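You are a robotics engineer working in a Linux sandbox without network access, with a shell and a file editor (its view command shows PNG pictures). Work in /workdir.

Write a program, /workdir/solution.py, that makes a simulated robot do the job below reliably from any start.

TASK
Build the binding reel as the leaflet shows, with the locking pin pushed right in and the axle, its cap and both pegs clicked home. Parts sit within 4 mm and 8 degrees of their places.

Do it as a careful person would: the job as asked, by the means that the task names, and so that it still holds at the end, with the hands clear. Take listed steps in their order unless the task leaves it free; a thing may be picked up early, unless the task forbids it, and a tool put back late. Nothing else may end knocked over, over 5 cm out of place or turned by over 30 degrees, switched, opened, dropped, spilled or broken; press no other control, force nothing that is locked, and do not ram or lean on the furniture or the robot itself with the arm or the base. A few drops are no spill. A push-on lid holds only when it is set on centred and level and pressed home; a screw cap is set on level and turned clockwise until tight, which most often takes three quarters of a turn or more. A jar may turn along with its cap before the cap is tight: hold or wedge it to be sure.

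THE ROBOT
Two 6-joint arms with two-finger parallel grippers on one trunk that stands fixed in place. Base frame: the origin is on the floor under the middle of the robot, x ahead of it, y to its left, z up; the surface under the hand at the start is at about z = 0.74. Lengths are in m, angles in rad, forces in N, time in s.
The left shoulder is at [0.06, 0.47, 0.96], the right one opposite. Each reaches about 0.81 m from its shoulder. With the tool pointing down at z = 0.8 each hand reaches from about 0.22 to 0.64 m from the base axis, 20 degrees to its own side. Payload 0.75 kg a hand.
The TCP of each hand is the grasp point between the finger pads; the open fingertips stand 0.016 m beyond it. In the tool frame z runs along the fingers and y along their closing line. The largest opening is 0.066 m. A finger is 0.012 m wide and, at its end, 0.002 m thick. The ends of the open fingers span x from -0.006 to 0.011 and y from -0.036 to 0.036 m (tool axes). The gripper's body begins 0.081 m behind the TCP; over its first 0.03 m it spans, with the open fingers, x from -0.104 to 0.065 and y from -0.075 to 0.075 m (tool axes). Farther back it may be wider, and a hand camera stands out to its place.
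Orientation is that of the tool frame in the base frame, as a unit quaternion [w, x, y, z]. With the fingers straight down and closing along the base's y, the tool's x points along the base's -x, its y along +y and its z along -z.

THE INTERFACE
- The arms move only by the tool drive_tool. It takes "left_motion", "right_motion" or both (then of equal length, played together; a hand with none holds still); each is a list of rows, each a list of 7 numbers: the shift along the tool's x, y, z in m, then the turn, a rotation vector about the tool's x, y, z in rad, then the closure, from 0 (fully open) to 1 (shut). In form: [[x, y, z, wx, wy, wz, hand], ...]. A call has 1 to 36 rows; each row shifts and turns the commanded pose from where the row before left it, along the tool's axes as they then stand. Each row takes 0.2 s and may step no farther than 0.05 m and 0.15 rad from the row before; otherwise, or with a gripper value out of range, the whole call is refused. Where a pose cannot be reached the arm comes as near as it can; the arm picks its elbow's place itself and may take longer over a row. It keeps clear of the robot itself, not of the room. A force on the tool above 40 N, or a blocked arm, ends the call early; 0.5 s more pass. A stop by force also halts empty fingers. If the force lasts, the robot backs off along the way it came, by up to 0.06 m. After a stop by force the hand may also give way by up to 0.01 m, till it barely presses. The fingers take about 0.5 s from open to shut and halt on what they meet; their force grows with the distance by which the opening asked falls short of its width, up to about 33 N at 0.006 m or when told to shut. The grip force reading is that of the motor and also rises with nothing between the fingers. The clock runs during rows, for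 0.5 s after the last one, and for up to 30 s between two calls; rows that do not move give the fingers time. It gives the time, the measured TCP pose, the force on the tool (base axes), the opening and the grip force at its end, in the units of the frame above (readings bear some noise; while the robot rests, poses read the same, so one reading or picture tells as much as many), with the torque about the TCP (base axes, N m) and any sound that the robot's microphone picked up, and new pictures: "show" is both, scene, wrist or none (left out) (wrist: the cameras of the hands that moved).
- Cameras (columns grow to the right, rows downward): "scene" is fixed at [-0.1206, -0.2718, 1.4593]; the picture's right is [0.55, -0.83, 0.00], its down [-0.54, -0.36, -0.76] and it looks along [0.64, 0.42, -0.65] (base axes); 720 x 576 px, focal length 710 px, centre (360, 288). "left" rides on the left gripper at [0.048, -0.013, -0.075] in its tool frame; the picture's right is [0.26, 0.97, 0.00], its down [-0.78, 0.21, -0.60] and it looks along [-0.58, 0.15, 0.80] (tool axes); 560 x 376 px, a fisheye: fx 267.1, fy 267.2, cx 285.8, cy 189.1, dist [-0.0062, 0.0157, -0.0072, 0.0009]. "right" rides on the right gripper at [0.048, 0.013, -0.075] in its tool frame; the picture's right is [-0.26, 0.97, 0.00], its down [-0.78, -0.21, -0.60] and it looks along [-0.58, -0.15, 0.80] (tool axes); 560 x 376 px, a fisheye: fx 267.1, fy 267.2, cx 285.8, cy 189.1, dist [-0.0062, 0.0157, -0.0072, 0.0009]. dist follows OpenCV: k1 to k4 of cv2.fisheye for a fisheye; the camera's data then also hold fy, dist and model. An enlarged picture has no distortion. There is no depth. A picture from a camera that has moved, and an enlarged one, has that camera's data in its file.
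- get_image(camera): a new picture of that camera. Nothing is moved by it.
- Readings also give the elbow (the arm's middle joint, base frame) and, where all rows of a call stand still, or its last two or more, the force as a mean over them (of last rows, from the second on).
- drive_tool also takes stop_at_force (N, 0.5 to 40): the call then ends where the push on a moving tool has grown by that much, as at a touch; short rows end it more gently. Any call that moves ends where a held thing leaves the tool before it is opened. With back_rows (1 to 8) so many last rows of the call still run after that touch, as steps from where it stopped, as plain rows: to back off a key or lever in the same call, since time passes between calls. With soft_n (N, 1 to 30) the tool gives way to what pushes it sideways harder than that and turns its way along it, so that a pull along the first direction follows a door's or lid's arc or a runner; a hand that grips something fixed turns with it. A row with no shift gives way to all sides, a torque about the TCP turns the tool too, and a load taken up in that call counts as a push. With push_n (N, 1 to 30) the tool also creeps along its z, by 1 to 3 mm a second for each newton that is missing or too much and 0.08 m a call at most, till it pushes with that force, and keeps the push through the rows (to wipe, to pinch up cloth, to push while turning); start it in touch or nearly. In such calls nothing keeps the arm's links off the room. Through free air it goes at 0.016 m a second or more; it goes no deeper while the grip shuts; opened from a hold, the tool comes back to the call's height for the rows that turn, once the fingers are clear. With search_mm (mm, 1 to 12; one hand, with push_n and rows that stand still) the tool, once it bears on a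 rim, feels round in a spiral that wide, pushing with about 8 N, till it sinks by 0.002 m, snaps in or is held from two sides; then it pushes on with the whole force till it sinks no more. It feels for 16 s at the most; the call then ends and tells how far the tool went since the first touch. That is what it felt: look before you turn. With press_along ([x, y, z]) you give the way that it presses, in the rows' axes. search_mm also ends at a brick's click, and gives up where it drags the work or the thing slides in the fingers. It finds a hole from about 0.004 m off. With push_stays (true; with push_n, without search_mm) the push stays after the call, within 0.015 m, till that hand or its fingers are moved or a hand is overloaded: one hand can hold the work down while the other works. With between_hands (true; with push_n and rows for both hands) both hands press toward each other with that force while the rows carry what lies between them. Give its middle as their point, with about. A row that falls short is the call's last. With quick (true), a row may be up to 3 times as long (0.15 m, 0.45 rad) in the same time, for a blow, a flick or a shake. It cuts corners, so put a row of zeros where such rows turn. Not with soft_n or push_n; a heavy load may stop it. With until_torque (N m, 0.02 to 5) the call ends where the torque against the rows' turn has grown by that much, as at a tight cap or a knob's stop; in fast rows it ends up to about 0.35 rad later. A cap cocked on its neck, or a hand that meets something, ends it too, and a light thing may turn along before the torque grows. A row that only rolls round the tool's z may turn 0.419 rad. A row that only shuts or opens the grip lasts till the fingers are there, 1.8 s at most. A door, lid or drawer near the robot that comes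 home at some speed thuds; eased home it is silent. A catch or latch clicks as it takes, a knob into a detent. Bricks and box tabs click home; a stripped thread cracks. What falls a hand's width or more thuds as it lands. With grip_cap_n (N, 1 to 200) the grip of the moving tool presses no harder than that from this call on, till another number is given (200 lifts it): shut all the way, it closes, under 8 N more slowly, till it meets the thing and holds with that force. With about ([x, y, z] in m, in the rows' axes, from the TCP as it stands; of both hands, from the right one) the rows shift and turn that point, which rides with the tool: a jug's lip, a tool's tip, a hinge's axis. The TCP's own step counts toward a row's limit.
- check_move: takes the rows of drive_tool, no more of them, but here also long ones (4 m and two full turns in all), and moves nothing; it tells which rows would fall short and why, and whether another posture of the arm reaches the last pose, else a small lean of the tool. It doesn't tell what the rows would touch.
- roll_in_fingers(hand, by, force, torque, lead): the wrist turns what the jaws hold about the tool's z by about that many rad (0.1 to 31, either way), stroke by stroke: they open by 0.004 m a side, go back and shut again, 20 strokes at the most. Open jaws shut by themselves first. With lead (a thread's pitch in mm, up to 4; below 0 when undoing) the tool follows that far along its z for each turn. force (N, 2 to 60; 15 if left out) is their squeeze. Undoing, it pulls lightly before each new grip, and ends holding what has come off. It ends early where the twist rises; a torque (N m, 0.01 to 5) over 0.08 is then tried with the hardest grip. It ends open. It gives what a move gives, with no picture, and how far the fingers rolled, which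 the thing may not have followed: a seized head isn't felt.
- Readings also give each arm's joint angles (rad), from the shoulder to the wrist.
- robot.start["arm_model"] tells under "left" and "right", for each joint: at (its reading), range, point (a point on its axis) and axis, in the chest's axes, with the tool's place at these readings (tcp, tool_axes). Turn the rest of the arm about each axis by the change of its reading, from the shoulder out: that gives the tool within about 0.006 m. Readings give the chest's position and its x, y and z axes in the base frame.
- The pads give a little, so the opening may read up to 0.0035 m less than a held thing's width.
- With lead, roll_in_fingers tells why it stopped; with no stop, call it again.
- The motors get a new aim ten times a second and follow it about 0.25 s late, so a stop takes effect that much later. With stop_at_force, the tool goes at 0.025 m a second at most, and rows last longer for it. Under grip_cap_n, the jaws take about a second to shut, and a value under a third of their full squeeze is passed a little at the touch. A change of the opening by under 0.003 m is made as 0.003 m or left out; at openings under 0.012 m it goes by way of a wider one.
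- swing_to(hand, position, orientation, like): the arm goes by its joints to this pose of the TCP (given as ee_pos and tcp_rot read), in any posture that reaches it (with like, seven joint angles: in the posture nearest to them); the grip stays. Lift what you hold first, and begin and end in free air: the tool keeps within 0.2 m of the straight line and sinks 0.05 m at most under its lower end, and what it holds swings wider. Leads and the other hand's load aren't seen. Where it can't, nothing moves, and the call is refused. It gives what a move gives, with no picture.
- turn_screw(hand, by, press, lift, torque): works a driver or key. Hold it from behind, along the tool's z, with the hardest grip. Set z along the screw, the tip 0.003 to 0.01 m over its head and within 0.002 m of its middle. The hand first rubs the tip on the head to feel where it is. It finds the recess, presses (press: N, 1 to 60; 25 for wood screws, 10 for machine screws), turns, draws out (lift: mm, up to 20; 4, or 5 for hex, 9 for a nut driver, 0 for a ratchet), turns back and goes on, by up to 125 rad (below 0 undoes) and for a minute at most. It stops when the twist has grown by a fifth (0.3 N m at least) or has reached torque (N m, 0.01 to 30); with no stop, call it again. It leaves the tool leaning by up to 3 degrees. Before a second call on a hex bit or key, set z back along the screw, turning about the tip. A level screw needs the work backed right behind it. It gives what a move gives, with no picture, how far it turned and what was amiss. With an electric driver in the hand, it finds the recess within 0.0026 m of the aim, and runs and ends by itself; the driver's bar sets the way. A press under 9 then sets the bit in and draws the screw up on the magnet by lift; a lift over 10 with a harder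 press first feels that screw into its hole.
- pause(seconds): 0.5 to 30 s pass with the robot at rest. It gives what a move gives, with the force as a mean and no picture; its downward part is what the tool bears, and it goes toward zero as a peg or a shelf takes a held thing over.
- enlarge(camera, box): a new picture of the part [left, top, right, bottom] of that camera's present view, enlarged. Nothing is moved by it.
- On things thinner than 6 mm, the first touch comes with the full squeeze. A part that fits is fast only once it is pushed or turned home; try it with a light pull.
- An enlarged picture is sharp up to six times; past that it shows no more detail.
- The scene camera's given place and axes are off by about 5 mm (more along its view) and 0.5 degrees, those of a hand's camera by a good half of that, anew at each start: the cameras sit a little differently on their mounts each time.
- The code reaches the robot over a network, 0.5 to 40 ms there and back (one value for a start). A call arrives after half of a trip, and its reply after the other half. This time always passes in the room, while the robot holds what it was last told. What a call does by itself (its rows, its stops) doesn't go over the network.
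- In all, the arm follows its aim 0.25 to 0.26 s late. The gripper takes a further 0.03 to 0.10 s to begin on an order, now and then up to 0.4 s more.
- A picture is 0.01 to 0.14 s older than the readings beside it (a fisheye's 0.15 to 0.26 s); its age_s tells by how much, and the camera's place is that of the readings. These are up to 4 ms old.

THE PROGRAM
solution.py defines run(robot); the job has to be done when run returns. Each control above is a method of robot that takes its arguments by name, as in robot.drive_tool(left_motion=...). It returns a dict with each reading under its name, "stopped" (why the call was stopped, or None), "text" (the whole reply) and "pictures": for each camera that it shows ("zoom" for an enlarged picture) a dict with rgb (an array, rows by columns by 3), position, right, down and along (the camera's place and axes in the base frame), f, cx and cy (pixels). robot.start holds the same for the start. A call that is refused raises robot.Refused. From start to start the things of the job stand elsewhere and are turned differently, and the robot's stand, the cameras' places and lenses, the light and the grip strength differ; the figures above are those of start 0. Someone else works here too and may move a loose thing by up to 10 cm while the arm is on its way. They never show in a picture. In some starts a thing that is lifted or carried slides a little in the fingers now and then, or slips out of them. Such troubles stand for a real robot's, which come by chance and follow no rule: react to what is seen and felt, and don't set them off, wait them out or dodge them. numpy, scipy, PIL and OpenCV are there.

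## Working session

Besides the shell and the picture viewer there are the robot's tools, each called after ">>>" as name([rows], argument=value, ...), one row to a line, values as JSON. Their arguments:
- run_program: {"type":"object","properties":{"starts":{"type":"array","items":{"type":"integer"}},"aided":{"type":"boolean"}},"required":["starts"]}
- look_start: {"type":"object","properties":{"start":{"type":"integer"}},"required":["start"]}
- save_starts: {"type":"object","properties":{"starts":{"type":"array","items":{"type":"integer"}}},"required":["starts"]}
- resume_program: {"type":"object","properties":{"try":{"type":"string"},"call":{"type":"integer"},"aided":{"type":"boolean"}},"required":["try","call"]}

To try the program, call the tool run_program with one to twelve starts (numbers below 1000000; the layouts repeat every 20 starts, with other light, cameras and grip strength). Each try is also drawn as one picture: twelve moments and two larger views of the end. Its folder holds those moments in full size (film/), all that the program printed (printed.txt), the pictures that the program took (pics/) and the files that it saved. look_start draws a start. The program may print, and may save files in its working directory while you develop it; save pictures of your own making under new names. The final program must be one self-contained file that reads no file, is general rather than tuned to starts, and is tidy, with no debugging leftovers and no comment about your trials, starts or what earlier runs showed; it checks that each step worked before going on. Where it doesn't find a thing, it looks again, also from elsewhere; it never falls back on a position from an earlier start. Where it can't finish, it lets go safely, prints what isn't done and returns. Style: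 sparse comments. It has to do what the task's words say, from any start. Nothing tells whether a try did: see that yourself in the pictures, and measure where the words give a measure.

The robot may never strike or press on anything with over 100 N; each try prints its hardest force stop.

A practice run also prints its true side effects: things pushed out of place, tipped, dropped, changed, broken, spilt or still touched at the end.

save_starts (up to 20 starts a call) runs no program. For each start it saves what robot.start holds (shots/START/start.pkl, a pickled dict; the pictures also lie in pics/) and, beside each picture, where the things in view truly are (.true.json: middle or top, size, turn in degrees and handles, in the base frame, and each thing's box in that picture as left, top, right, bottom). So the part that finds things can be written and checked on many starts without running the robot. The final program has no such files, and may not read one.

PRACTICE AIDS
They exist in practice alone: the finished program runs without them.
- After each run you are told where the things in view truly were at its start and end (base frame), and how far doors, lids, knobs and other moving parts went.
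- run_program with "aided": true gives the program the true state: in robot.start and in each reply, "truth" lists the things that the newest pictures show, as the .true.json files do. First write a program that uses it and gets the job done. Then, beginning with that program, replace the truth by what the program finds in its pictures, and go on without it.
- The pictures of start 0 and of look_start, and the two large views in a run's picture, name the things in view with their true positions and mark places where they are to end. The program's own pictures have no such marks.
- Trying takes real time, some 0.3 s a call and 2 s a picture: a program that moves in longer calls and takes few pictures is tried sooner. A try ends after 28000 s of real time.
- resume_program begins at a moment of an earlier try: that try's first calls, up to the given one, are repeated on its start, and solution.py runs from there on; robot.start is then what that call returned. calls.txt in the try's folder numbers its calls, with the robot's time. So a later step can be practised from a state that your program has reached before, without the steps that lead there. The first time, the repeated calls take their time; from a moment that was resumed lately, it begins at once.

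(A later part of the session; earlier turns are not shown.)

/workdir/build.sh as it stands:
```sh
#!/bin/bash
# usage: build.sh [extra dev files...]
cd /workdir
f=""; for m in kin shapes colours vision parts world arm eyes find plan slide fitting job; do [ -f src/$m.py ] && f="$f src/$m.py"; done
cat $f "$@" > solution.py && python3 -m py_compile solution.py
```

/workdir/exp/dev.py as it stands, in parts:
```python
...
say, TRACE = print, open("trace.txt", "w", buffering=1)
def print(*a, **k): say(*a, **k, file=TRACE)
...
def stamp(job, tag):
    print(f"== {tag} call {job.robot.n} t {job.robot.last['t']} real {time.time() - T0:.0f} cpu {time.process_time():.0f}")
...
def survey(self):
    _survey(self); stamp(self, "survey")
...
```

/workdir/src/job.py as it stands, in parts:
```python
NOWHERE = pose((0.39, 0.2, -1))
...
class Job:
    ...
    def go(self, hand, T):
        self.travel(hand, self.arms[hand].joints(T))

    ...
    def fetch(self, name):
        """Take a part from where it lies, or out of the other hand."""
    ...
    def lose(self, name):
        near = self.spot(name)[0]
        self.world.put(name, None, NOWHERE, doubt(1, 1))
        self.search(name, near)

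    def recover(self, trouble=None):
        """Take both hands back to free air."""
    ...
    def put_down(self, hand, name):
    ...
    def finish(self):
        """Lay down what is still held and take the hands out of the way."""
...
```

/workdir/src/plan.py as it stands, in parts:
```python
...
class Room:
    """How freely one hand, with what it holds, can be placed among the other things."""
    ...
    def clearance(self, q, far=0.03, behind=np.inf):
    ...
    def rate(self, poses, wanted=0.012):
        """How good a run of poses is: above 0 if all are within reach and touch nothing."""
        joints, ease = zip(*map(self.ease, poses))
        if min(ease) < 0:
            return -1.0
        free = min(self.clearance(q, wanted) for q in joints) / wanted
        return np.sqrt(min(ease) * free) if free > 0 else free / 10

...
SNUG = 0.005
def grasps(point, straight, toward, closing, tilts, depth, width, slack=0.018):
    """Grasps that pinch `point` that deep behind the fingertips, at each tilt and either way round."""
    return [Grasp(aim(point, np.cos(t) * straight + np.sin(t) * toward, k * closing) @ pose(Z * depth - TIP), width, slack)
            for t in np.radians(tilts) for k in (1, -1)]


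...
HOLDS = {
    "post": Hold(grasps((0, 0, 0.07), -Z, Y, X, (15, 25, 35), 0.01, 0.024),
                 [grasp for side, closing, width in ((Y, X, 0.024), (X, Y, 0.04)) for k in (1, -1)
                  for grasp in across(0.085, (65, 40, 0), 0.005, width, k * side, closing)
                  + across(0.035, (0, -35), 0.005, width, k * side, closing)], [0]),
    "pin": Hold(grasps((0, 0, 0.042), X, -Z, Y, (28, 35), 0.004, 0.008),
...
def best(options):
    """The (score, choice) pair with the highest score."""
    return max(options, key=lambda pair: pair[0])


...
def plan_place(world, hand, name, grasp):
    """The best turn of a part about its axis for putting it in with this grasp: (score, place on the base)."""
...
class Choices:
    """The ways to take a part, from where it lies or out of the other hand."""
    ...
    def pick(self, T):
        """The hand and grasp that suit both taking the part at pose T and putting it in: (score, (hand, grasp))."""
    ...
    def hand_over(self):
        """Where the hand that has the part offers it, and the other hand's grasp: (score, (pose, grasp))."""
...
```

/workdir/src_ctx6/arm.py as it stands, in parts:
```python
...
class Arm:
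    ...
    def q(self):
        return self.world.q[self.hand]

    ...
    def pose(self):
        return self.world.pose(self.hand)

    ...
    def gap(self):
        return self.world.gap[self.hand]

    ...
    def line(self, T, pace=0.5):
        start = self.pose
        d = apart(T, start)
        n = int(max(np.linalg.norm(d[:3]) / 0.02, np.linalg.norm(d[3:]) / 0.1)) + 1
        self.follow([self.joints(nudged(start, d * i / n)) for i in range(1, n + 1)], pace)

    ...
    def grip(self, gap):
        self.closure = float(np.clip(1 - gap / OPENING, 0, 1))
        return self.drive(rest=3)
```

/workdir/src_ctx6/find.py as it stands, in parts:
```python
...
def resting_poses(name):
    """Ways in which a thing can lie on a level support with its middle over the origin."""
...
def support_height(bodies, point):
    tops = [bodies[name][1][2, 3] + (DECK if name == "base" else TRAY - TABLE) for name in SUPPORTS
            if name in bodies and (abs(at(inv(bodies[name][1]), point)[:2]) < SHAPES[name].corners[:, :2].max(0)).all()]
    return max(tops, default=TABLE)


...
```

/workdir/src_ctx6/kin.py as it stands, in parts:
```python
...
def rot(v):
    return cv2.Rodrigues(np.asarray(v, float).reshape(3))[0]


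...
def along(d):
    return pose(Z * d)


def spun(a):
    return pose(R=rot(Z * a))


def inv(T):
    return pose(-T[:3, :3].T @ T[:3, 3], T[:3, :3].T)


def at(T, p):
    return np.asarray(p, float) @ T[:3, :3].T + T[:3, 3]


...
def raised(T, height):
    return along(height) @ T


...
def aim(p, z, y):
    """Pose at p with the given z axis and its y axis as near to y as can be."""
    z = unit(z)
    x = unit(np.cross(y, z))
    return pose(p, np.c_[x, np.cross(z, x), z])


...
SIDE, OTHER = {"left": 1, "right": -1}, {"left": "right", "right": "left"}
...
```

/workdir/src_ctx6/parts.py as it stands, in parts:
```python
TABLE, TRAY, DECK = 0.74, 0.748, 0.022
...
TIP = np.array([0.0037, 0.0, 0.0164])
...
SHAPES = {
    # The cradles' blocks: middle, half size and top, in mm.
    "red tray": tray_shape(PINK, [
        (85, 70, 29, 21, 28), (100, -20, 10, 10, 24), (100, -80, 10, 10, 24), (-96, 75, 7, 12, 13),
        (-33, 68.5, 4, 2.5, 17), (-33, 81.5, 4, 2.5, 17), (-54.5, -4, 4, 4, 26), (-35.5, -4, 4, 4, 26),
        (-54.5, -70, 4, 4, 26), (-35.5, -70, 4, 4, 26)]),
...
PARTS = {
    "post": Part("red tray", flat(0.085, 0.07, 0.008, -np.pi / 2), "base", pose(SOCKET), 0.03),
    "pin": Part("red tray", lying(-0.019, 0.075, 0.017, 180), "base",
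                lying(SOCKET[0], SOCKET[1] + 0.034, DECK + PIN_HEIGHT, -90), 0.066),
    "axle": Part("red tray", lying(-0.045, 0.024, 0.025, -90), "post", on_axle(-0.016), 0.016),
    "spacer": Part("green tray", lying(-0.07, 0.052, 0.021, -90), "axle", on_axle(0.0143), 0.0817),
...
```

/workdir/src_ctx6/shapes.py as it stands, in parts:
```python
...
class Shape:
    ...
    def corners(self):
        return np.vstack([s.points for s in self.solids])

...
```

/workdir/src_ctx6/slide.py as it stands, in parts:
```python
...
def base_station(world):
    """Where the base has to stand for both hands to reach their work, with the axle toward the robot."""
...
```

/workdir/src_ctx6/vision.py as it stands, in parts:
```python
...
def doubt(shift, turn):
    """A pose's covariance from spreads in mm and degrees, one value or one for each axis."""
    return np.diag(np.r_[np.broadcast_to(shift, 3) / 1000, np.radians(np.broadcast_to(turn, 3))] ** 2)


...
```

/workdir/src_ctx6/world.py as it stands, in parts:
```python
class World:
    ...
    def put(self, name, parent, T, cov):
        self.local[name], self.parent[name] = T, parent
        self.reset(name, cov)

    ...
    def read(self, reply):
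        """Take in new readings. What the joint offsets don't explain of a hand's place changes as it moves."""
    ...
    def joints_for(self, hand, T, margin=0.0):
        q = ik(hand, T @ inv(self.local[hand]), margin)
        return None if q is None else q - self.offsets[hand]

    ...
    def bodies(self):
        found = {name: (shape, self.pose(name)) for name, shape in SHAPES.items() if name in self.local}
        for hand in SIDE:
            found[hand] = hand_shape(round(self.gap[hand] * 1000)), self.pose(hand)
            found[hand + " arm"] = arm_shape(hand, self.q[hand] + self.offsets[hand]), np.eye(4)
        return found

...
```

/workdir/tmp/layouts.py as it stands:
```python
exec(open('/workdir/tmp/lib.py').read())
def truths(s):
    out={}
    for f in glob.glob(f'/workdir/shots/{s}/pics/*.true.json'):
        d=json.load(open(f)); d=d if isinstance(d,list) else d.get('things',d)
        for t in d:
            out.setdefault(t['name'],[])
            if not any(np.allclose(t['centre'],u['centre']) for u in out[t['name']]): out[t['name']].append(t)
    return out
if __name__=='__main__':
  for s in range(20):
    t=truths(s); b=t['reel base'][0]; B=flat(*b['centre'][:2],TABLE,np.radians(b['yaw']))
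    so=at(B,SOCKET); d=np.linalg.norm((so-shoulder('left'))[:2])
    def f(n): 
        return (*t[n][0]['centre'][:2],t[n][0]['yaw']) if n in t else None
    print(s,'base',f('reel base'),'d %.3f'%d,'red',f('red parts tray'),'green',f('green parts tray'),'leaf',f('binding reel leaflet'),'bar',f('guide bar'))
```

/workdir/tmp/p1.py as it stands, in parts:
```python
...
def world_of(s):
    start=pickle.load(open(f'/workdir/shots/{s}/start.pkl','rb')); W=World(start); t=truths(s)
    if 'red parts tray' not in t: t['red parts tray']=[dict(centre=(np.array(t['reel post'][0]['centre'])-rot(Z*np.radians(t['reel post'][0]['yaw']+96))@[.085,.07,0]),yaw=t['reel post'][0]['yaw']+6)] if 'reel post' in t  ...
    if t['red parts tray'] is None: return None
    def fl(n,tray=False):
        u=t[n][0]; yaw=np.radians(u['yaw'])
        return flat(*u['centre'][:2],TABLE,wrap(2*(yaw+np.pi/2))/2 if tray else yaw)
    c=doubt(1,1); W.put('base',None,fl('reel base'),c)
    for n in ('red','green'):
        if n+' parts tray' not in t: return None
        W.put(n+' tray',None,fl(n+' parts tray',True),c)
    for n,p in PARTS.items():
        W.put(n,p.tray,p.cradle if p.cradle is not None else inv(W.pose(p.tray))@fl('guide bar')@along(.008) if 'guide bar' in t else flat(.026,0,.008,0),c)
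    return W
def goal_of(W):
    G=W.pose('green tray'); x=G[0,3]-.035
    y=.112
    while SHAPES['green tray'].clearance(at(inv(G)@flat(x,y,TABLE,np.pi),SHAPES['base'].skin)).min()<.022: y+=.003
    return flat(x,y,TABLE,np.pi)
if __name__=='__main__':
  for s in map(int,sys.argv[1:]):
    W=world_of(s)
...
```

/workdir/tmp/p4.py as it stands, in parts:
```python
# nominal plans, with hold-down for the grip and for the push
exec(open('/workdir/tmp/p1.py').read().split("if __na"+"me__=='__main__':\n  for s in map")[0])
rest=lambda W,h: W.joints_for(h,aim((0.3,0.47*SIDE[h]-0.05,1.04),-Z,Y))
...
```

```bash
cd /workdir; sed -i "s/W=World(start); t=truths(s)/W=World(start); Eyes(type('R',(),dict(start=start)),W); t=truths(s)/" tmp/p1.py; (python3 tmp/p4.py 0 1 2 3 4 5 6 7 8 9 > tmp/o1 2>&1 &) ; timeout 570 python3 tmp/p4.py 19 16 12 10 11 13 14 15 17 18; sleep 5; cat tmp/o1
```

```text
19 [0.34 0.14] 174.0 posL1.2/1.0 pl1.0 | pinL0.5/0.5 pl0.6 | axlL1.3/1.0 pl0.5 HD1.1 HD1.2 | spaR1.0/0.6 pl0.4 | plaR1.2/0.8 pl0.5 | rolR1.3/0.3 pl0.7 | craR1.3/0.4 pl0.5 | capR1.1/0.5 pl0.1 HD3.3 HD0.6 | firL1.2/0.8 pl0.9 | secL1.2/0.8 pl0.9 | barL0.6/0.6 pl0.9 | 99s
16 [0.39 0.11] 174.0 posL1.3/0.9 pl0.9 | pinL0.6/0.5 pl0.6 | axlL1.3/1.0 pl0.8 HD2.6 HD2.1 | spaR1.1/0.6 pl0.4 | plaR1.3/0.9 pl0.5 | rolR1.3/0.3 pl0.8 | craR1.3/0.4 pl0.6 | capR1.1/0.5 pl0.4 HD3.5 HD0.9 | firL1.2/0.8 pl0.9 | secL1.2/0.8 pl0.9 | barL0.7/0.6 pl0.9 | 95s
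12 [0.43 0.21] -179.0 posL1.3/1.0 pl0.9 | pinL0.6/0.5 pl0.5 | axlL1.3/1.0 pl0.9 HD2.7 HD0.8 | spaL0.6/0.5 pl0.4 | plaL0.8/0.9 pl0.5 | rolR0.7/0.2 pl0.8 | craR1.1/0.3 pl0.6 | capR1.1/0.3 pl0.4 HD4.0 HD0.7 | firL1.3/0.8 pl0.9 | secL1.2/0.8 pl0.9 | barL0.7/0.5 pl0.9 | 76s
10 [0.33 0.2 ] -179.0 posL1.3/1.0 pl1.0 | pinL0.6/0.5 pl0.7 | axlL1.3/1.0 pl0.5 HD0.6 HD1.0 | spaR1.2/0.4 pl0.4 | plaL0.9/0.9 pl0.5 | rolR1.1/0.3 pl0.7 | craR1.3/0.4 pl0.5 | capR1.1/0.4 pl0.1 HD2.5 HD0.6 | firL1.2/0.8 pl0.9 | secL1.2/0.8 pl0.9 | barL0.6/0.6 pl0.9 | 81s
11 [0.39 0.16] 174.0 posL1.3/1.0 pl0.9 | pinL0.7/0.5 pl0.5 | axlL1.3/1.0 pl0.8 HD1.9 HD1.0 | spaR1.2/0.5 pl0.4 | plaR0.9/0.8 pl0.5 | rolR1.1/0.3 pl0.8 | craR1.3/0.4 pl0.6 | capR1.1/0.4 pl0.4 HD3.8 HD1.0 | firL1.2/0.8 pl0.9 | secL1.2/0.8 pl0.9 | barL0.7/0.5 pl0.9 | 72s
13 [0.38 0.22] -179.0 posL1.3/1.0 pl1.0 | pinL0.7/0.5 pl0.6 | axlL1.3/1.0 pl0.8 HD1.4 HD0.7 | spaL0.7/0.5 pl0.4 | plaL0.9/0.9 pl0.5 | rolR0.9/0.2 pl0.8 | craR1.2/0.3 pl0.6 | capR1.1/0.3 pl0.4 HD3.7 HD0.5 | firL1.2/0.8 pl0.9 | secL1.2/0.8 pl0.9 | barL0.8/0.4 pl0.9 | 66s
0 [0.45 0.13] 174.0 posL1.1/0.8 pl0.8 | pinL0.5/0.5 pl0.5 | axlL1.3/1.0 pl0.9 HD3.4 HD1.6 | spaR1.2/0.5 pl0.4 | plaR1.0/0.7 pl0.5 | rolR1.1/0.3 pl0.8 | craR1.3/0.4 pl0.6 | capR1.1/0.4 pl0.4 HD4.0 HD1.0 | firL1.2/0.8 pl0.9 | secL1.2/0.8 pl0.9 | barL0.7/0.5 pl0.9 | 98s
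1 [0.4  0.11] 174.0 posL1.3/0.9 pl0.9 | pinL0.6/0.5 pl0.6 | axlL1.3/1.0 pl0.8 HD4.0 HD1.9 | spaR1.1/0.5 pl0.4 | plaR1.1/0.8 pl0.5 | rolR1.3/0.3 pl0.8 | craR1.3/0.4 pl0.6 | capR1.1/0.5 pl0.4 HD3.6 HD0.9 | firL1.2/0.8 pl0.9 | secL1.2/0.8 pl0.9 | barL0.6/0.4 pl0.9 | 88s
2 [0.4  0.12] 174.0 posL1.3/0.9 pl0.9 | pinL0.7/0.5 pl0.6 | axlL1.3/1.0 pl0.8 HD2.5 HD1.2 | spaR1.2/0.5 pl0.4 | plaR1.2/0.8 pl0.5 | rolR1.3/0.3 pl0.8 | craR1.3/0.4 pl0.6 | capR1.2/0.5 pl0.4 HD3.5 HD0.9 | firL1.2/0.8 pl0.9 | secL1.2/0.8 pl0.9 | barL0.7/0.5 pl0.9 | 114s
3 [0.44 0.14] 174.0 posL1.2/0.9 pl0.9 | pinL0.6/0.5 pl0.5 | axlL1.3/1.0 pl0.9 HD3.1 HD1.3 | spaR1.1/0.5 pl0.4 | plaR0.9/0.7 pl0.5 | rolR1.1/0.3 pl0.8 | craR1.3/0.4 pl0.6 | capR1.1/0.4 pl0.4 HD3.9 HD0.9 | firL1.2/0.8 pl0.9 | secL1.2/0.8 pl0.9 | barL0.7/0.5 pl0.9 | 69s
4 [0.45 0.15] 174.0 posL1.3/0.8 pl0.9 | pinL0.5/0.5 pl0.5 | axlL1.3/1.0 pl0.9 HD3.2 HD1.5 | spaR1.1/0.4 pl0.4 | plaR0.9/0.7 pl0.5 | rolR1.1/0.3 pl0.8 | craR1.3/0.4 pl0.6 | capR1.2/0.4 pl0.4 HD4.0 HD0.9 | firL1.2/0.8 pl0.9 | secL1.2/0.8 pl0.9 | barL0.7/0.5 pl0.9 | 66s
5 [0.45 0.12] 174.0 posL1.0/0.8 pl0.8 | pinL0.4/0.4 pl0.5 | axlL1.3/1.0 pl0.9 HD3.4 HD2.1 | spaR1.1/0.5 pl0.4 | plaR1.2/0.7 pl0.5 | rolR1.2/0.3 pl0.8 | craR1.3/0.4 pl0.6 | capR1.2/0.4 pl0.4 HD3.5 HD1.0 | firL1.2/0.8 pl0.9 | secL1.2/0.8 pl0.9 | barL0.7/0.5 pl0.9 | 78s
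```

```bash
cd /workdir; pkill -f p4.py; cat > tmp/p5.py <<'EOF'
# coverage of dropped parts
exec(open('/workdir/tmp/p1.py').read().split("if __na"+"me__=='__main__':\n  for s in map")[0])
rest=lambda W,h: W.joints_for(h,aim((0.3,0.47*SIDE[h]-0.05,1.04),-Z,Y))
def dropped(name,seed):
    rng=np.random.default_rng(seed); s=int(rng.choice([0,1,2,3,4,5,10,11,12,13,16,19]))
    W=world_of(s); G=W.pose('green tray'); W.local['base']=STATION.setdefault(s,None) if STATION.get(s) is not None else base_station(W); STATION[s]=W.local['base']
    for h in SIDE: W.q[h]=rest(W,h)
    for n,p in PARTS.items():
        if n==name: break
        W.put(n,'base',p.place,doubt(1,1))
    a,b=W.pose(name)[:3,3],(W.pose('base')@PARTS[name].place@along(PARTS[name].stroke))[:3,3]
    W.put(name,None,NOWHERE,doubt(1,1)); bodies=W.bodies(); R=resting_poses(name)
    downs=np.array([T[2,:3] for T in R]); kinds=np.unique(downs.round(2),axis=0); k=kinds[rng.integers(len(kinds))]
    if 'peg' in name or name=='post': k=kinds[np.abs(kinds[:,2])<.5][rng.integers((np.abs(kinds[:,2])<.5).sum())]
    R=[T for T,d in zip(R,downs) if np.allclose(d.round(2),k)]
    while True:
        p=a+rng.uniform()*(b-a)+rng.normal(size=3)*.04; p[2]=support_height(bodies,p)
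        T=pose(p)@R[rng.integers(len(R))]; P=at(raised(T,.0005),SHAPES[name].skin)
        low=at(T,SHAPES[name].corners); 
        if all(sh.clearance(at(inv(N),P)).min()>0 for o,(sh,N) in bodies.items() if o!=name) and abs(p[0]-G[0,3])<.19 and all(support_height(bodies,p+.5*(c-p))==p[2] for c in low[::5]): break
    W.put(name,None,T,doubt(1,1)); return s,W,k
STATION={}
def chain_of(W,name):
    sc,ch=Choices(W,name).pick(W.pose(name))
    if not ch: return 'NONE'
    out=''; h,G=ch
    for i in range(4):
        out+=h[0].upper(); W.put(name,h,inv(G.pose),doubt(1,1)); W.gap[h]=G.width; W.gap[OTHER[h]]=.066
        s2=plan_place(W,h,name,G)[0]
        if s2>0: return out+'%.1f'%s2
        sc,ch=Choices(W,name).hand_over()
        if not ch: return out+'-NOPASS'
        h,G=OTHER[h],ch[1]
    return out+'LOOP'
if __name__=='__main__':
  for name in sys.argv[2:]:
    print(name,end=': ',flush=True); t=time.time()
    for seed in range(int(sys.argv[1])):
        s,W,k=dropped(name,seed); p=W.pose(name)[:3,3]; r=chain_of(W,name)
        print(r+(f'[{seed} L{s} {k} {p}]' if 'NO' in r or 'LOOP' in r else ''),end=' ',flush=True)
    print('%.0fs'%(time.time()-t))
EOF
(timeout 570 python3 tmp/p5.py 12 "second peg" cap "plain disc" roll bar > tmp/o1 2>&1 &) ; timeout 570 python3 tmp/p5.py 12 post pin axle spacer "crank disc"; sleep 3; echo; cat tmp/o1
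```

```text
post: LRL1.0 L1.0 LR0.8 LRL1.0 LRL1.0 LRL1.0 NONE[6 L5 [0. 1. 0.] [0.57 0.29 0.76]] LRL1.0 LRL1.0 L0.6 L1.0 L0.6 76s
pin: L0.5 L0.3 L0.5 L0.5 L0.7 L0.5 L0.4 LRL0.7 L0.5 LRL0.6 L0.3 L0.5 54s
axle: L1.0 L0.9 L1.0 L1.0 L1.0 L1.0 L1.0 L1.0 L1.0 L0.9 L1.0 L1.0 56s
spacer: L0.7 R0.5 R0.6 L0.7 L0.7 L0.7 R0.5 L0.5 L0.4 R0.5 L0.6 R0.5 33s
crank disc: RL0.4 LR0.4 R0.4 R0.3 LR0.3 NONE[5 L12 [ 0.3   0.   -0.96] [0.43 0.16 0.78]] NONE[6 L5 [0. 0. 1.] [0.42 0.09 0.77]] LR0.4 L0.4 RL0.4 RL0.4 R0.4 29s

second peg: LRL0.9 NONE[1 L5 [-1.  0.  0.] [0.46 0.16 0.77]] LRL0.9 L0.8 L0.8 L0.8 LRL0.9 L0.8 LRL0.8 LRL0.9 L0.8 L0.9 115s
cap: RL0.6 RL0.6 R0.5 L0.5 L0.5 L0.5 RL0.6 NONE[7 L19 [ 0.  0. -1.] [0.32 0.14 0.78]] RL0.6 R0.5 L0.5 R0.5 96s
plain disc: NONE[0 L16 [0. 0. 1.] [0.35 0.08 0.77]] NONE[1 L5 [0. 0. 1.] [0.43 0.08 0.77]] R0.9 L0.9 LRL0.9 NONE[5 L12 [0. 0. 1.] [0.43 0.18 0.77]] NONE[6 L5 [0. 0. 1.] [0.43 0.11 0.77]] NONE[7 L19 [0. 0. 1.] [0.34 0.15 0.77]] L0.9 NONE[9 L5 [0. 0. 1.] [0.44 0.1  0.77]] LR0.5 L0.9 23s
roll: LR0.3 LR0.3 R0.3 L0.4 LR0.2 
```

```bash
cd /workdir; cat > exp/bore.py <<'EOF'

def _run(robot):
    job = Job(robot); world = job.world
    start = int(os.getcwd().split("start")[-1])
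    if start % 2:
        for n, r, h in (("plain disc", .055, .004), ("roll", .0377, .016), ("crank disc", .055, .004)):
            HOLDS[n].spare[:] = [g for face in (1, -1) for g in grasps((-r / 2 - .002, 0, face * h), -face * Z, Y, X, (0,), .0035, r - .001, SNUG)]
            HOLDS[n].spare[:] = [g._replace(pose=pose(at(g.pose, TIP) - g.pose[:3, 2] * -.0003) @ pose(R=g.pose[:3, :3] @ rot(Y * .45)) @ pose(-TIP - X * -.0048)) for g in HOLDS[n].spare]
    Choices.worth = lambda self, hand, i, passes=2: 1.0 if i < 2 else 0.05
    job.survey()
    for name in ("plain disc", "roll", "crank disc")[::1 if start % 4 < 2 else -1]:
        try:
            job.fetch(name); hand = world.parent[name]; arm = job.arms[hand]
            B = world.pose("base"); room = Room(world, hand); R = SHAPES[name].corners[:, 0].max(); G = inv(world.local[name])
            opts = []
            for yaw in np.arange(12) * np.pi / 6:
                for flip in (1, -1):
                    for spin in np.arange(12) * np.pi / 6:
                        T = pose(at(B, (.05, 0, DECK))) @ spun(yaw) @ pose(R=rot(Y * (np.pi / 2 + flip * .8))) @ spun(spin)
                        T = raised(T, at(B, (0, 0, DECK))[2] + .01 - at(T, SHAPES[name].corners)[:, 2].min()) @ G
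                        opts.append((room.rate([T, raised(T, .05)], .005) * (2 - T[2, 2]), T))
            score, T = best(opts); print("lay", name, score)
            job.go(hand, raised(T, .05)); arm.line(T); arm.grip(.066); arm.line(T @ along(-.05)); arm.line(raised(arm.pose, .05))
            job.lose(name)
            for k in range(3):
                try:
                    job.fetch(name); break
                except Trouble as t:
                    job.recover(t); job.lose(name)
            if world.parent[name] in SIDE:
                print("GOT", name, world.gap[world.parent[name]]); say("GOT", name, k)
                job.fetch(name); say("PASSED", name)
                job.put_down(world.parent[name], name)
        except Trouble as t:
            job.recover(t); say("trouble", name, t); job.finish()
            if world.parent[name] is None and world.pose(name)[2, 3] < .8: break
        stamp(job, name)
EOF
./build.sh exp/dev.py exp/bore.py
```

```text
(no output)
```

>>> run_program(starts=[20,21,22,23], aided=true)

```text
start 20: the program ran to its end; ended at 220 s after 101 calls; force stops 0; side effects: none; picture: runs/039_start20/film.png
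truly, at the start (base frame, m): reel base middle [0.465, 0.23, 0.766], turned -24.0 degrees; reel post middle [0.579, 0.61, 0.808], turned -96.0 degrees; locking pin middle [0.432, 0.616, 0.757], turned -90.0 degrees; spacer middle [0.421, -0.079, 0.761], turned -161.0 degrees; plain disc middle [0.565, -0.047, 0.803], turned -164.0 degrees; binding roll middle [0.567, -0.114, 0.786], turned -161.0 degrees; crank disc middle [0.569, -0.195, 0.803], turned 92.0 degrees; guide bar middle [0.524, 0.49, 0.754], turned -90.0 degrees; reel axle middle [0.449, 0.513, 0.765], turned -91.0 degrees; axle cap middle [0.423, -0.161, 0.762], turned 95.0 degrees; guide peg middle [0.594, 0.52, 0.776], turned -90.0 degrees; guide peg middle [0.594, 0.46, 0.776], turned -90.0 degrees; green parts tray middle [0.492, -0.13, 0.755], turned -89.0 degrees; binding reel leaflet middle [0.795, 0.184, 0.873], turned -97.0 degrees
truly, at the end (base frame, m): reel base middle [0.465, 0.23, 0.766], turned -24.0 degrees; reel post middle [0.579, 0.61, 0.808], turned -96.0 degrees; locking pin middle [0.432, 0.616, 0.757], turned -90.0 degrees; spacer middle [0.421, -0.079, 0.761], turned 176.0 degrees; plain disc middle [0.662, -0.11, 0.752], turned 105.0 degrees; binding roll middle [0.568, -0.114, 0.786], turned 1.0 degrees; crank disc middle [0.569, -0.195, 0.803], turned 92.0 degrees; guide bar middle [0.524, 0.49, 0.754], turned -90.0 degrees; reel axle middle [0.449, 0.513, 0.765], turned -91.0 degrees; axle cap middle [0.423, -0.161, 0.762], turned 95.0 degrees; guide peg middle [0.594, 0.52, 0.776], turned -90.0 degrees; guide peg middle [0.594, 0.46, 0.776], turned -90.0 degrees; red parts tray middle [0.494, 0.541, 0.754], turned -90.0 degrees
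trouble plain disc the right hand can't reach that far
trouble roll the right hand can't reach that far
Trying again: the right hand can't reach that far.
 Trying again: the right hand can't reach that far.
 END

start 21: the program ran to its end; ended at 431 s after 187 calls; force stops 0; side effects: none; picture: runs/039_start21/film.png
truly, at the start (base frame, m): reel base middle [0.451, 0.174, 0.766], turned 27.0 degrees; reel post middle [0.538, 0.56, 0.808], turned -99.0 degrees; locking pin middle [0.392, 0.573, 0.757], turned -93.0 degrees; spacer middle [0.383, -0.095, 0.761], turned -170.0 degrees; plain disc middle [0.53, -0.084, 0.803], turned -173.0 degrees; binding roll middle [0.522, -0.151, 0.786], turned -170.0 degrees; crank disc middle [0.512, -0.231, 0.803], turned 83.0 degrees; guide bar middle [0.468, 0.49, 0.754], turned -17.0 degrees; reel axle middle [0.403, 0.469, 0.765], turned -94.0 degrees; axle cap middle [0.373, -0.177, 0.762], turned 86.0 degrees; guide peg middle [0.548, 0.469, 0.776], turned -93.0 degrees; guide peg middle [0.545, 0.409, 0.776], turned -93.0 degrees; green parts tray middle [0.446, -0.156, 0.755], turned -97.0 degrees
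truly, at the end (base frame, m): reel base middle [0.451, 0.174, 0.766], turned 27.0 degrees; reel post middle [0.538, 0.56, 0.808], turned -99.0 degrees; locking pin middle [0.392, 0.573, 0.757], turned -93.0 degrees; spacer middle [0.383, -0.095, 0.761], turned -155.0 degrees; plain disc middle [0.522, -0.116, 0.81], turned 125.0 degrees; binding roll middle [0.522, -0.151, 0.786], turned 120.0 degrees; crank disc middle [0.5, 0.209, 0.779], turned 29.0 degrees; guide bar middle [0.468, 0.49, 0.754], turned -17.0 degrees; reel axle middle [0.403, 0.469, 0.765], turned -94.0 degrees; axle cap middle [0.373, -0.177, 0.762], turned 85.0 degrees; guide peg middle [0.548, 0.469, 0.776], turned -93.0 degrees; guide peg middle [0.545, 0.409, 0.776], turned -93.0 degrees; binding reel leaflet middle [0.75, 0.209, 0.873], turned -89.0 degrees; red parts tray middle [0.45, 0.495, 0.754], turned -93.0 degrees; quilt top middle [0.731, 0.567, 0.759], its own corners [[0.809, 0.658, 0.742], [0.688, 0.627, 0.766], [0.775, 0.503, 0.766], [0.865, 0.508, 0.741]], 26% lying open; green parts tray middle [0.446, -0.156, 0.755], turned -97.0 degrees
trouble plain disc the right hand can't reach that far
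trouble roll the roll lies where the fingers can't take it
Trying again: the roll lies where the fingers can't take it.
 Trying again: the fingers missed the crank disc.
 Trying again: the fingers missed the crank disc.
 Trying again: the fingers missed the crank disc.
 END

start 22: the program ran to its end; ended at 778 s after 365 calls; force stops 1, the hardest at 40 N; side effects: none; picture: runs/039_start22/film.png
truly, at the start (base frame, m): reel base middle [0.41, 0.207, 0.766], turned 170.0 degrees; reel post middle [0.545, 0.542, 0.808], turned -111.0 degrees; locking pin middle [0.405, 0.586, 0.757], turned -105.0 degrees; spacer middle [0.359, -0.111, 0.761], turned -153.0 degrees; plain disc middle [0.497, -0.059, 0.803], turned -156.0 degrees; binding roll middle [0.508, -0.125, 0.786], turned -153.0 degrees; crank disc middle [0.522, -0.205, 0.803], turned 100.0 degrees; guide bar middle [0.442, 0.477, 0.754], turned -109.0 degrees; reel axle middle [0.393, 0.482, 0.765], turned -106.0 degrees; axle cap middle [0.373, -0.192, 0.762], turned 103.0 degrees; guide peg middle [0.535, 0.451, 0.776], turned -105.0 degrees; guide peg middle [0.519, 0.393, 0.776], turned -105.0 degrees; green parts tray middle [0.437, -0.151, 0.755], turned -80.0 degrees
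truly, at the end (base frame, m): reel base middle [0.41, 0.207, 0.766], turned 170.0 degrees; reel post middle [0.545, 0.542, 0.808], turned -111.0 degrees; locking pin middle [0.405, 0.586, 0.757], turned -105.0 degrees; spacer middle [0.359, -0.112, 0.761], turned 10.0 degrees; plain disc middle [0.485, -0.124, 0.768], turned 124.0 degrees; binding roll middle [0.404, 0.191, 0.778], turned 49.0 degrees; crank disc middle [0.327, 0.287, 0.756], turned 91.0 degrees; guide bar middle [0.442, 0.477, 0.754], turned -109.0 degrees; reel axle middle [0.393, 0.482, 0.765], turned -106.0 degrees; axle cap middle [0.373, -0.192, 0.762], turned -175.0 degrees; guide peg middle [0.535, 0.451, 0.776], turned -105.0 degrees; guide peg middle [0.519, 0.393, 0.776], turned -105.0 degrees; green parts tray middle [0.437, -0.151, 0.755], turned -80.0 degrees; binding reel leaflet middle [0.766, 0.177, 0.873], turned -84.0 degrees
GOT plain disc 1
PASSED plain disc
Trying again: the fingers missed the roll.
 Trying again: the roll isn't in the fingers.
 Trying again: the fingers missed the roll.
 Trying again: the fingers missed the plain disc.
 END

start 23: the program ran to its end; ended at 216 s after 96 calls; force stops 0; side effects: none; picture: runs/039_start23/film.png
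truly, at the start (base frame, m): reel base middle [0.545, 0.229, 0.766], turned 104.0 degrees; reel post middle [0.577, 0.607, 0.808], turned -101.0 degrees; locking pin middle [0.431, 0.625, 0.757], turned -95.0 degrees; spacer middle [0.412, -0.056, 0.761], turned -163.0 degrees; plain disc middle [0.557, -0.028, 0.803], turned -166.0 degrees; binding roll middle [0.557, -0.095, 0.786], turned -163.0 degrees; crank disc middle [0.556, -0.176, 0.803], turned 90.0 degrees; guide bar middle [0.511, 0.492, 0.754], turned -95.0 degrees; reel axle middle [0.439, 0.521, 0.765], turned -96.0 degrees; axle cap middle [0.411, -0.138, 0.762], turned 93.0 degrees; guide peg middle [0.584, 0.516, 0.776], turned -95.0 degrees; guide peg middle [0.578, 0.456, 0.776], turned -95.0 degrees; green parts tray middle [0.482, -0.108, 0.755], turned -90.0 degrees; red parts tray middle [0.486, 0.545, 0.754], turned -95.0 degrees
truly, at the end (base frame, m): reel base middle [0.545, 0.229, 0.766], turned 104.0 degrees; reel post middle [0.577, 0.607, 0.808], turned -101.0 degrees; locking pin middle [0.431, 0.625, 0.757], turned -95.0 degrees; spacer middle [0.412, -0.056, 0.761], turned -178.0 degrees; plain disc middle [0.557, -0.028, 0.803], turned -178.0 degrees; binding roll middle [0.549, -0.121, 0.778], turned 80.0 degrees; crank disc middle [0.567, -0.243, 0.754], turned 97.0 degrees; guide bar middle [0.511, 0.492, 0.754], turned -95.0 degrees; reel axle middle [0.439, 0.521, 0.765], turned -96.0 degrees; axle cap middle [0.411, -0.138, 0.762], turned 93.0 degrees; guide peg middle [0.584, 0.516, 0.776], turned -95.0 degrees; guide peg middle [0.578, 0.456, 0.776], turned -95.0 degrees; red parts tray middle [0.486, 0.545, 0.754], turned -95.0 degrees
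trouble crank disc the right hand can't reach that far
trouble roll the right hand can't reach that far
Trying again: the right hand can't reach that far.
 Trying again: the right hand can't reach that far.
 END
```

```bash
cd /workdir; for s in 22 21; do awk '/== survey/,0' runs/039_start$s/trace.txt | cut -c1-150 | grep -v "^ #[0-9]* [lrs]: \(base\|green\)\|find s\|SEARCH" | head -75; echo; done
```

```text
== survey call 49 t 118.8 real 217 cpu 50
fetch crank disc from green tray right 1.29 [ 0.17  0.03 -0.98]
  trim 0.8764049642473272
  gap 0.0068 off [ 1.05 -0.16  0.5  -0.03  0.07 -0.03]
 #64 r: crank disc 0.78/518 0.3mm 0.4d
  in hand [-0.56  0.81 -0.2   0.29  0.23 -0.12]
lay crank disc 1.8448415595790988
 #78 find l crank disc True 0.69/499 0.86/585 0.85/578 0.70/495 0.83/570 0.69/494 0.65/459 0.70/497 err [-8.19 -4.14 -0.15]
fetch crank disc from None left 0.05 [ 0.02  0.32 -0.95]
 #84 l: crank disc 0.85/681 0.5mm 0.5d
  trim 0.6483597988665881
  gap 0.0 off [ 2.42 -1.43 -0.1  -0.07  0.37 -0.14]
Trying again: the fingers missed the crank disc.
 #108 find l crank disc True 0.71/484 0.85/541 0.84/543 0.71/483 0.71/481 0.62/435 0.61/417 0.71/482 err [-7.79 -4.7  -0.01]
fetch crank disc from None left 0.05 [ 0.01  0.32 -0.95]
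 #114 l: crank disc 0.85/686 0.1mm 0.3d
  trim 0.4098006025511034
  gap 0.0 off [ 0.8  -1.46  3.04  0.24  0.   -0.05]
Trying again: the fingers missed the crank disc.
 #139 find l crank disc True 0.70/488 0.84/554 0.85/559 0.70/486 0.70/483 0.50/380 0.84/561 0.70/488 err [-8.07 -4.16  0.01]
fetch crank disc from None left 0.05 [ 0.    0.32 -0.95]
 #145 l: crank disc 0.85/684 0.2mm 0.3d
  trim 0.6682570739026668
  gap 0.0 off [ 0.72 -1.92  0.89 -0.06 -0.1   0.02]
Trying again: the fingers missed the crank disc.
 #169 find l crank disc True 0.84/549 0.71/483 0.71/485 0.84/548 0.84/545 0.71/490 0.69/472 0.83/562 err [-8.1  -3.85 -0.08]
== crank disc call 169 t 385.7 real 643 cpu 145
fetch roll from green tray right 1.27 [ 0.34  0.06 -0.94]
  trim 0.7727085593881995
  gap 0.0312 off [ 0.34 -0.26 -0.24 -0.72 -0.54 -0.26]
 #183 r: roll 0.62/255 1.0mm 0.7d; roll 0.62/255 1.0mm 0.8d
  in hand [ 1.09  0.34  0.23  0.46 -0.49 -0.54]
lay roll -0.17408341877752034
 #197 find l roll True 1.00/407 0.17/137 0.16/140 0.12/102 0.13/98 0.13/104 0.14/108 0.17/62 err [-8.12 -5.06 -0.27]
fetch roll from None left 0.05 [-0.1   0.19 -0.98]
 #202 l: roll 0.91/562 0.9mm 0.7d
  trim 0.34343012524270794
  gap 0.0 off [-0.59  0.27 -2.98 -0.16  0.06  0.34]
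Trying again: the fingers missed the roll.
 #221 find l roll True 0.99/407 0.16/110 0.14/108 0.15/115 0.14/115 0.16/114 0.14/114 0.14/114 err [-8.15 -3.89 -0.56]
fetch roll from None left 0.05 [ 0.01 -0.01 -1.  ]
 #226 l: roll 0.93/568 0.5mm 0.8d
  trim 0.6342790285950286
   #234 drive_tool ['stopped in row 1 (left hand): the force on the tool passed its limit at 40 N (the readings are from after the stop); the commande
  gap 0.0328 off [ 0.77 -2.1  -3.32  0.64  0.25 -0.37]
Trying again: the roll isn't in the fingers.
 #247 find l roll True 1.00/410 0.13/56 0.13/57 0.14/112 0.17/73 0.14/113 0.13/104 0.15/75 err [-8.47 -4.34 -0.63]
fetch roll from None left 0.05 [ 0.01 -0.02 -1.  ]
 #252 l: roll 0.92/569 0.5mm 0.8d
  trim 0.5934566402838006
  gap 0.0 off [ 3.57  1.09 -3.17  0.15  0.38  0.29]
Trying again: the fingers missed the roll.
 #273 find l roll True 1.00/413 0.17/73 0.17/69 0.16/76 0.14/115 0.14/107 0.13/111 0.12/97 err [-8.74 -3.75 -0.57]
== roll call 273 t 590.0 real 960 cpu 205
fetch plain disc from green tray right 1.24 [ 0.49  0.09 -0.87]
  trim 0.8466982946952256
  gap 0.0073 off [-0.81  0.4   0.6   0.23  0.51  0.29]
 #287 r: plain disc 0.66/494 0.5mm 0.8d; plain disc 0.66/495 0.5mm 0.8d
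  in hand [-0.72 -0.39 -0.19  0.24  0.57 -0.84]
lay plain disc -0.1696086003902976
 #299 find l plain disc True 0.91/87 0.08/30 0.07/29 0.23/45 0.23/41 0.06/19 0.07/18 0.04/24 err [-9.16 -4.33  2.4 ]
 #305 find l plain disc True 0.82/526 0.09/102 0.08/90 0.07/92 0.07/97 0.09/129 0.08/117 0.06/90 err [-9.16 -4.79  0.95]
fetch plain disc from None left 0.05 [ 0.01  0.1  -0.99]
 #310 l: plain disc 0.87/643 0.7mm 0.6d
  trim 0.5196706581956062
  gap 0.0 off [-0.72  0.09  1.31  0.12 -0.13 -0.  ]
Trying again: the fingers missed the plain disc.
 #330 find l plain disc True 0.87/489 0.11/105 0.09/106 0.13/110 0.13/115 0.12/108 0.11/107 0.08/89 err [-9.72 -4.47  0.83]
fetch plain disc from None left 0.04 [-0.   -0.01 -1.  ]
 #335 l: plain disc 0.93/656 0.7mm 0.4d
  trim 0.6955788694901655
  gap 0.0519 off [-0.51 -0.29 -1.12  0.15 -0.05 -0.5 ]
 #343 l: plain disc 0.88/572 1.4mm 0.4d
  in hand [-0.05 -0.94 -0.53 -0.04 -0.26 -0.02]
GOT plain disc 0.0519

== survey call 46 t 106.9 real 192 cpu 43
fetch plain disc from green tray right 1.1 [ 0.64 -0.07 -0.77]
  trim 0.8684278969310557
  gap 0.007 off [-1.04  0.24  0.08  0.29  0.47 -0.27]
 #61 r: plain disc 0.35/200 14.4mm 10.7d; plain disc 0.31/199 16.4mm 7.5d; plain disc 0.55/271 21.8mm 20.4d
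  in hand [-0.44  0.45  0.02  0.05 -0.01 -0.47]
lay plain disc -1.3144422440532613
Trying again: the right hand can't reach that far.
   #67 drive_tool ["right hand out of reach, approached as far as the arm can: row 1 (row 1: the arm can't take that pose from this posture; short by 
The right hand stays where it is: the right arm fell short.
== plain disc call 67 t 146.5 real 263 cpu 51
Trying again: the roll lies where the fingers can't take it.
== roll call 76 t 173.6 real 296 cpu 54
fetch crank disc from green tray right 1.29 [ 0.17 -0.02 -0.98]
  trim 3.3507522854025207
  gap 0.007 off [-2.75  1.12 -2.36 -0.13  0.57 -0.26]
 #93 r: crank disc 0.81/530 0.8mm 0.4d
  in hand [ 3.46 -1.27  0.16  0.3  -0.1   0.83]
lay crank disc 1.0152200039352512
 #107 find l crank disc True 0.81/589 0.85/609 0.86/613 0.87/620 0.86/613 0.81/589 0.86/613 0.81/588 err [-5.41  0.38 -0.13]
fetch crank disc from None left 0.04 [ 0.39  0.18 -0.9 ]
 #113 l: crank disc 0.85/627 1.3mm 0.4d
  trim 0.5261069939493763
  gap 0.0478 off [ 3.06  1.02 -0.54 -0.28  0.12 -0.92]
Trying again: the fingers missed the crank disc.
 #131 find l crank disc True 0.84/591 0.84/590 0.83/591 0.83/591 0.83/590 0.84/594 0.84/593 0.83/589 err [-5.57  0.48 -0.17]
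fetch crank disc from None left 0.04 [ 0.37  0.21 -0.9 ]
 #137 l: crank disc 0.81/575 0.9mm 0.5d
  trim 0.5037659551668544
  gap 0.048 off [ 2.41  0.07 -0.28 -0.07  0.25 -0.75]
Trying again: the fingers missed the crank disc.
 #154 find l crank disc True 0.83/580 0.82/574 0.83/584 0.83/584 0.83/584 0.82/573 0.83/585 0.81/571 err [-6.36  1.01 -0.07]
fetch crank disc from None left 0.04 [ 0.42  0.07 -0.9 ]
 #160 l: crank disc 0.82/576 0.1mm 0.5d
  trim 1.1428073344597132
  gap 0.048 off [ 3.11  0.61 -0.66  0.03  0.54  0.8 ]
Trying again: the fingers missed the crank disc.
 #187 find l crank disc True 0.83/581 0.83/584 0.84/585 0.84/584 0.83/546 0.83/573 0.83/581 0.84/586 err [-6.68  1.01 -0.04]
== crank disc call 187 t 431.1 real 712 cpu 154
== end call 187 t 431.1 real 712 cpu 154
```

```bash
cd /workdir; ls; wc -l src/*.py exp/*.py; cat build.sh; ls runs | tail -20
```

```text
__pycache__
build.sh
exp
pics
runs
shots
solution.py
src
src_ctx4
src_ctx6
start0
tmp
   143 src/arm.py
    16 src/colours.py
    93 src/eyes.py
    99 src/find.py
   209 src/fitting.py
   370 src/job.py
   145 src/kin.py
   135 src/parts.py
   315 src/plan.py
   133 src/shapes.py
   131 src/slide.py
   192 src/vision.py
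   122 src/world.py
    37 exp/bore.py
    38 exp/common.py
   124 exp/dev.py
    32 exp/e1.py
    16 exp/e2.py
    36 exp/e3.py
    14 exp/e4.py
    28 exp/e5.py
    21 exp/e6.py
    35 exp/e7.py
    12 exp/e8.py
    12 exp/e9.py
    25 exp/f1.py
    14 exp/f2.py
    24 exp/f3.py
    20 exp/g1.py
    25 exp/g2.py
    32 exp/g3.py
    20 exp/g4.py
    16 exp/g5.py
    10 exp/g6.py
    21 exp/h1.py
  2715 total
#!/bin/bash
# usage: build.sh [extra dev files...]
cd /workdir
f=""; for m in kin shapes colours vision parts world arm eyes find plan slide fitting job; do [ -f src/$m.py ] && f="$f src/$m.py"; done
cat $f "$@" > solution.py && python3 -m py_compile solution.py
037_start22
037_start24
037_start27
037_start32
038_start20
038_start21
038_start23
038_start25
038_start28
038_start30
038_start31
038_start32
038_start33
038_start34
038_start36
038_start39
039_start20
039_start21
039_start22
039_start23
```

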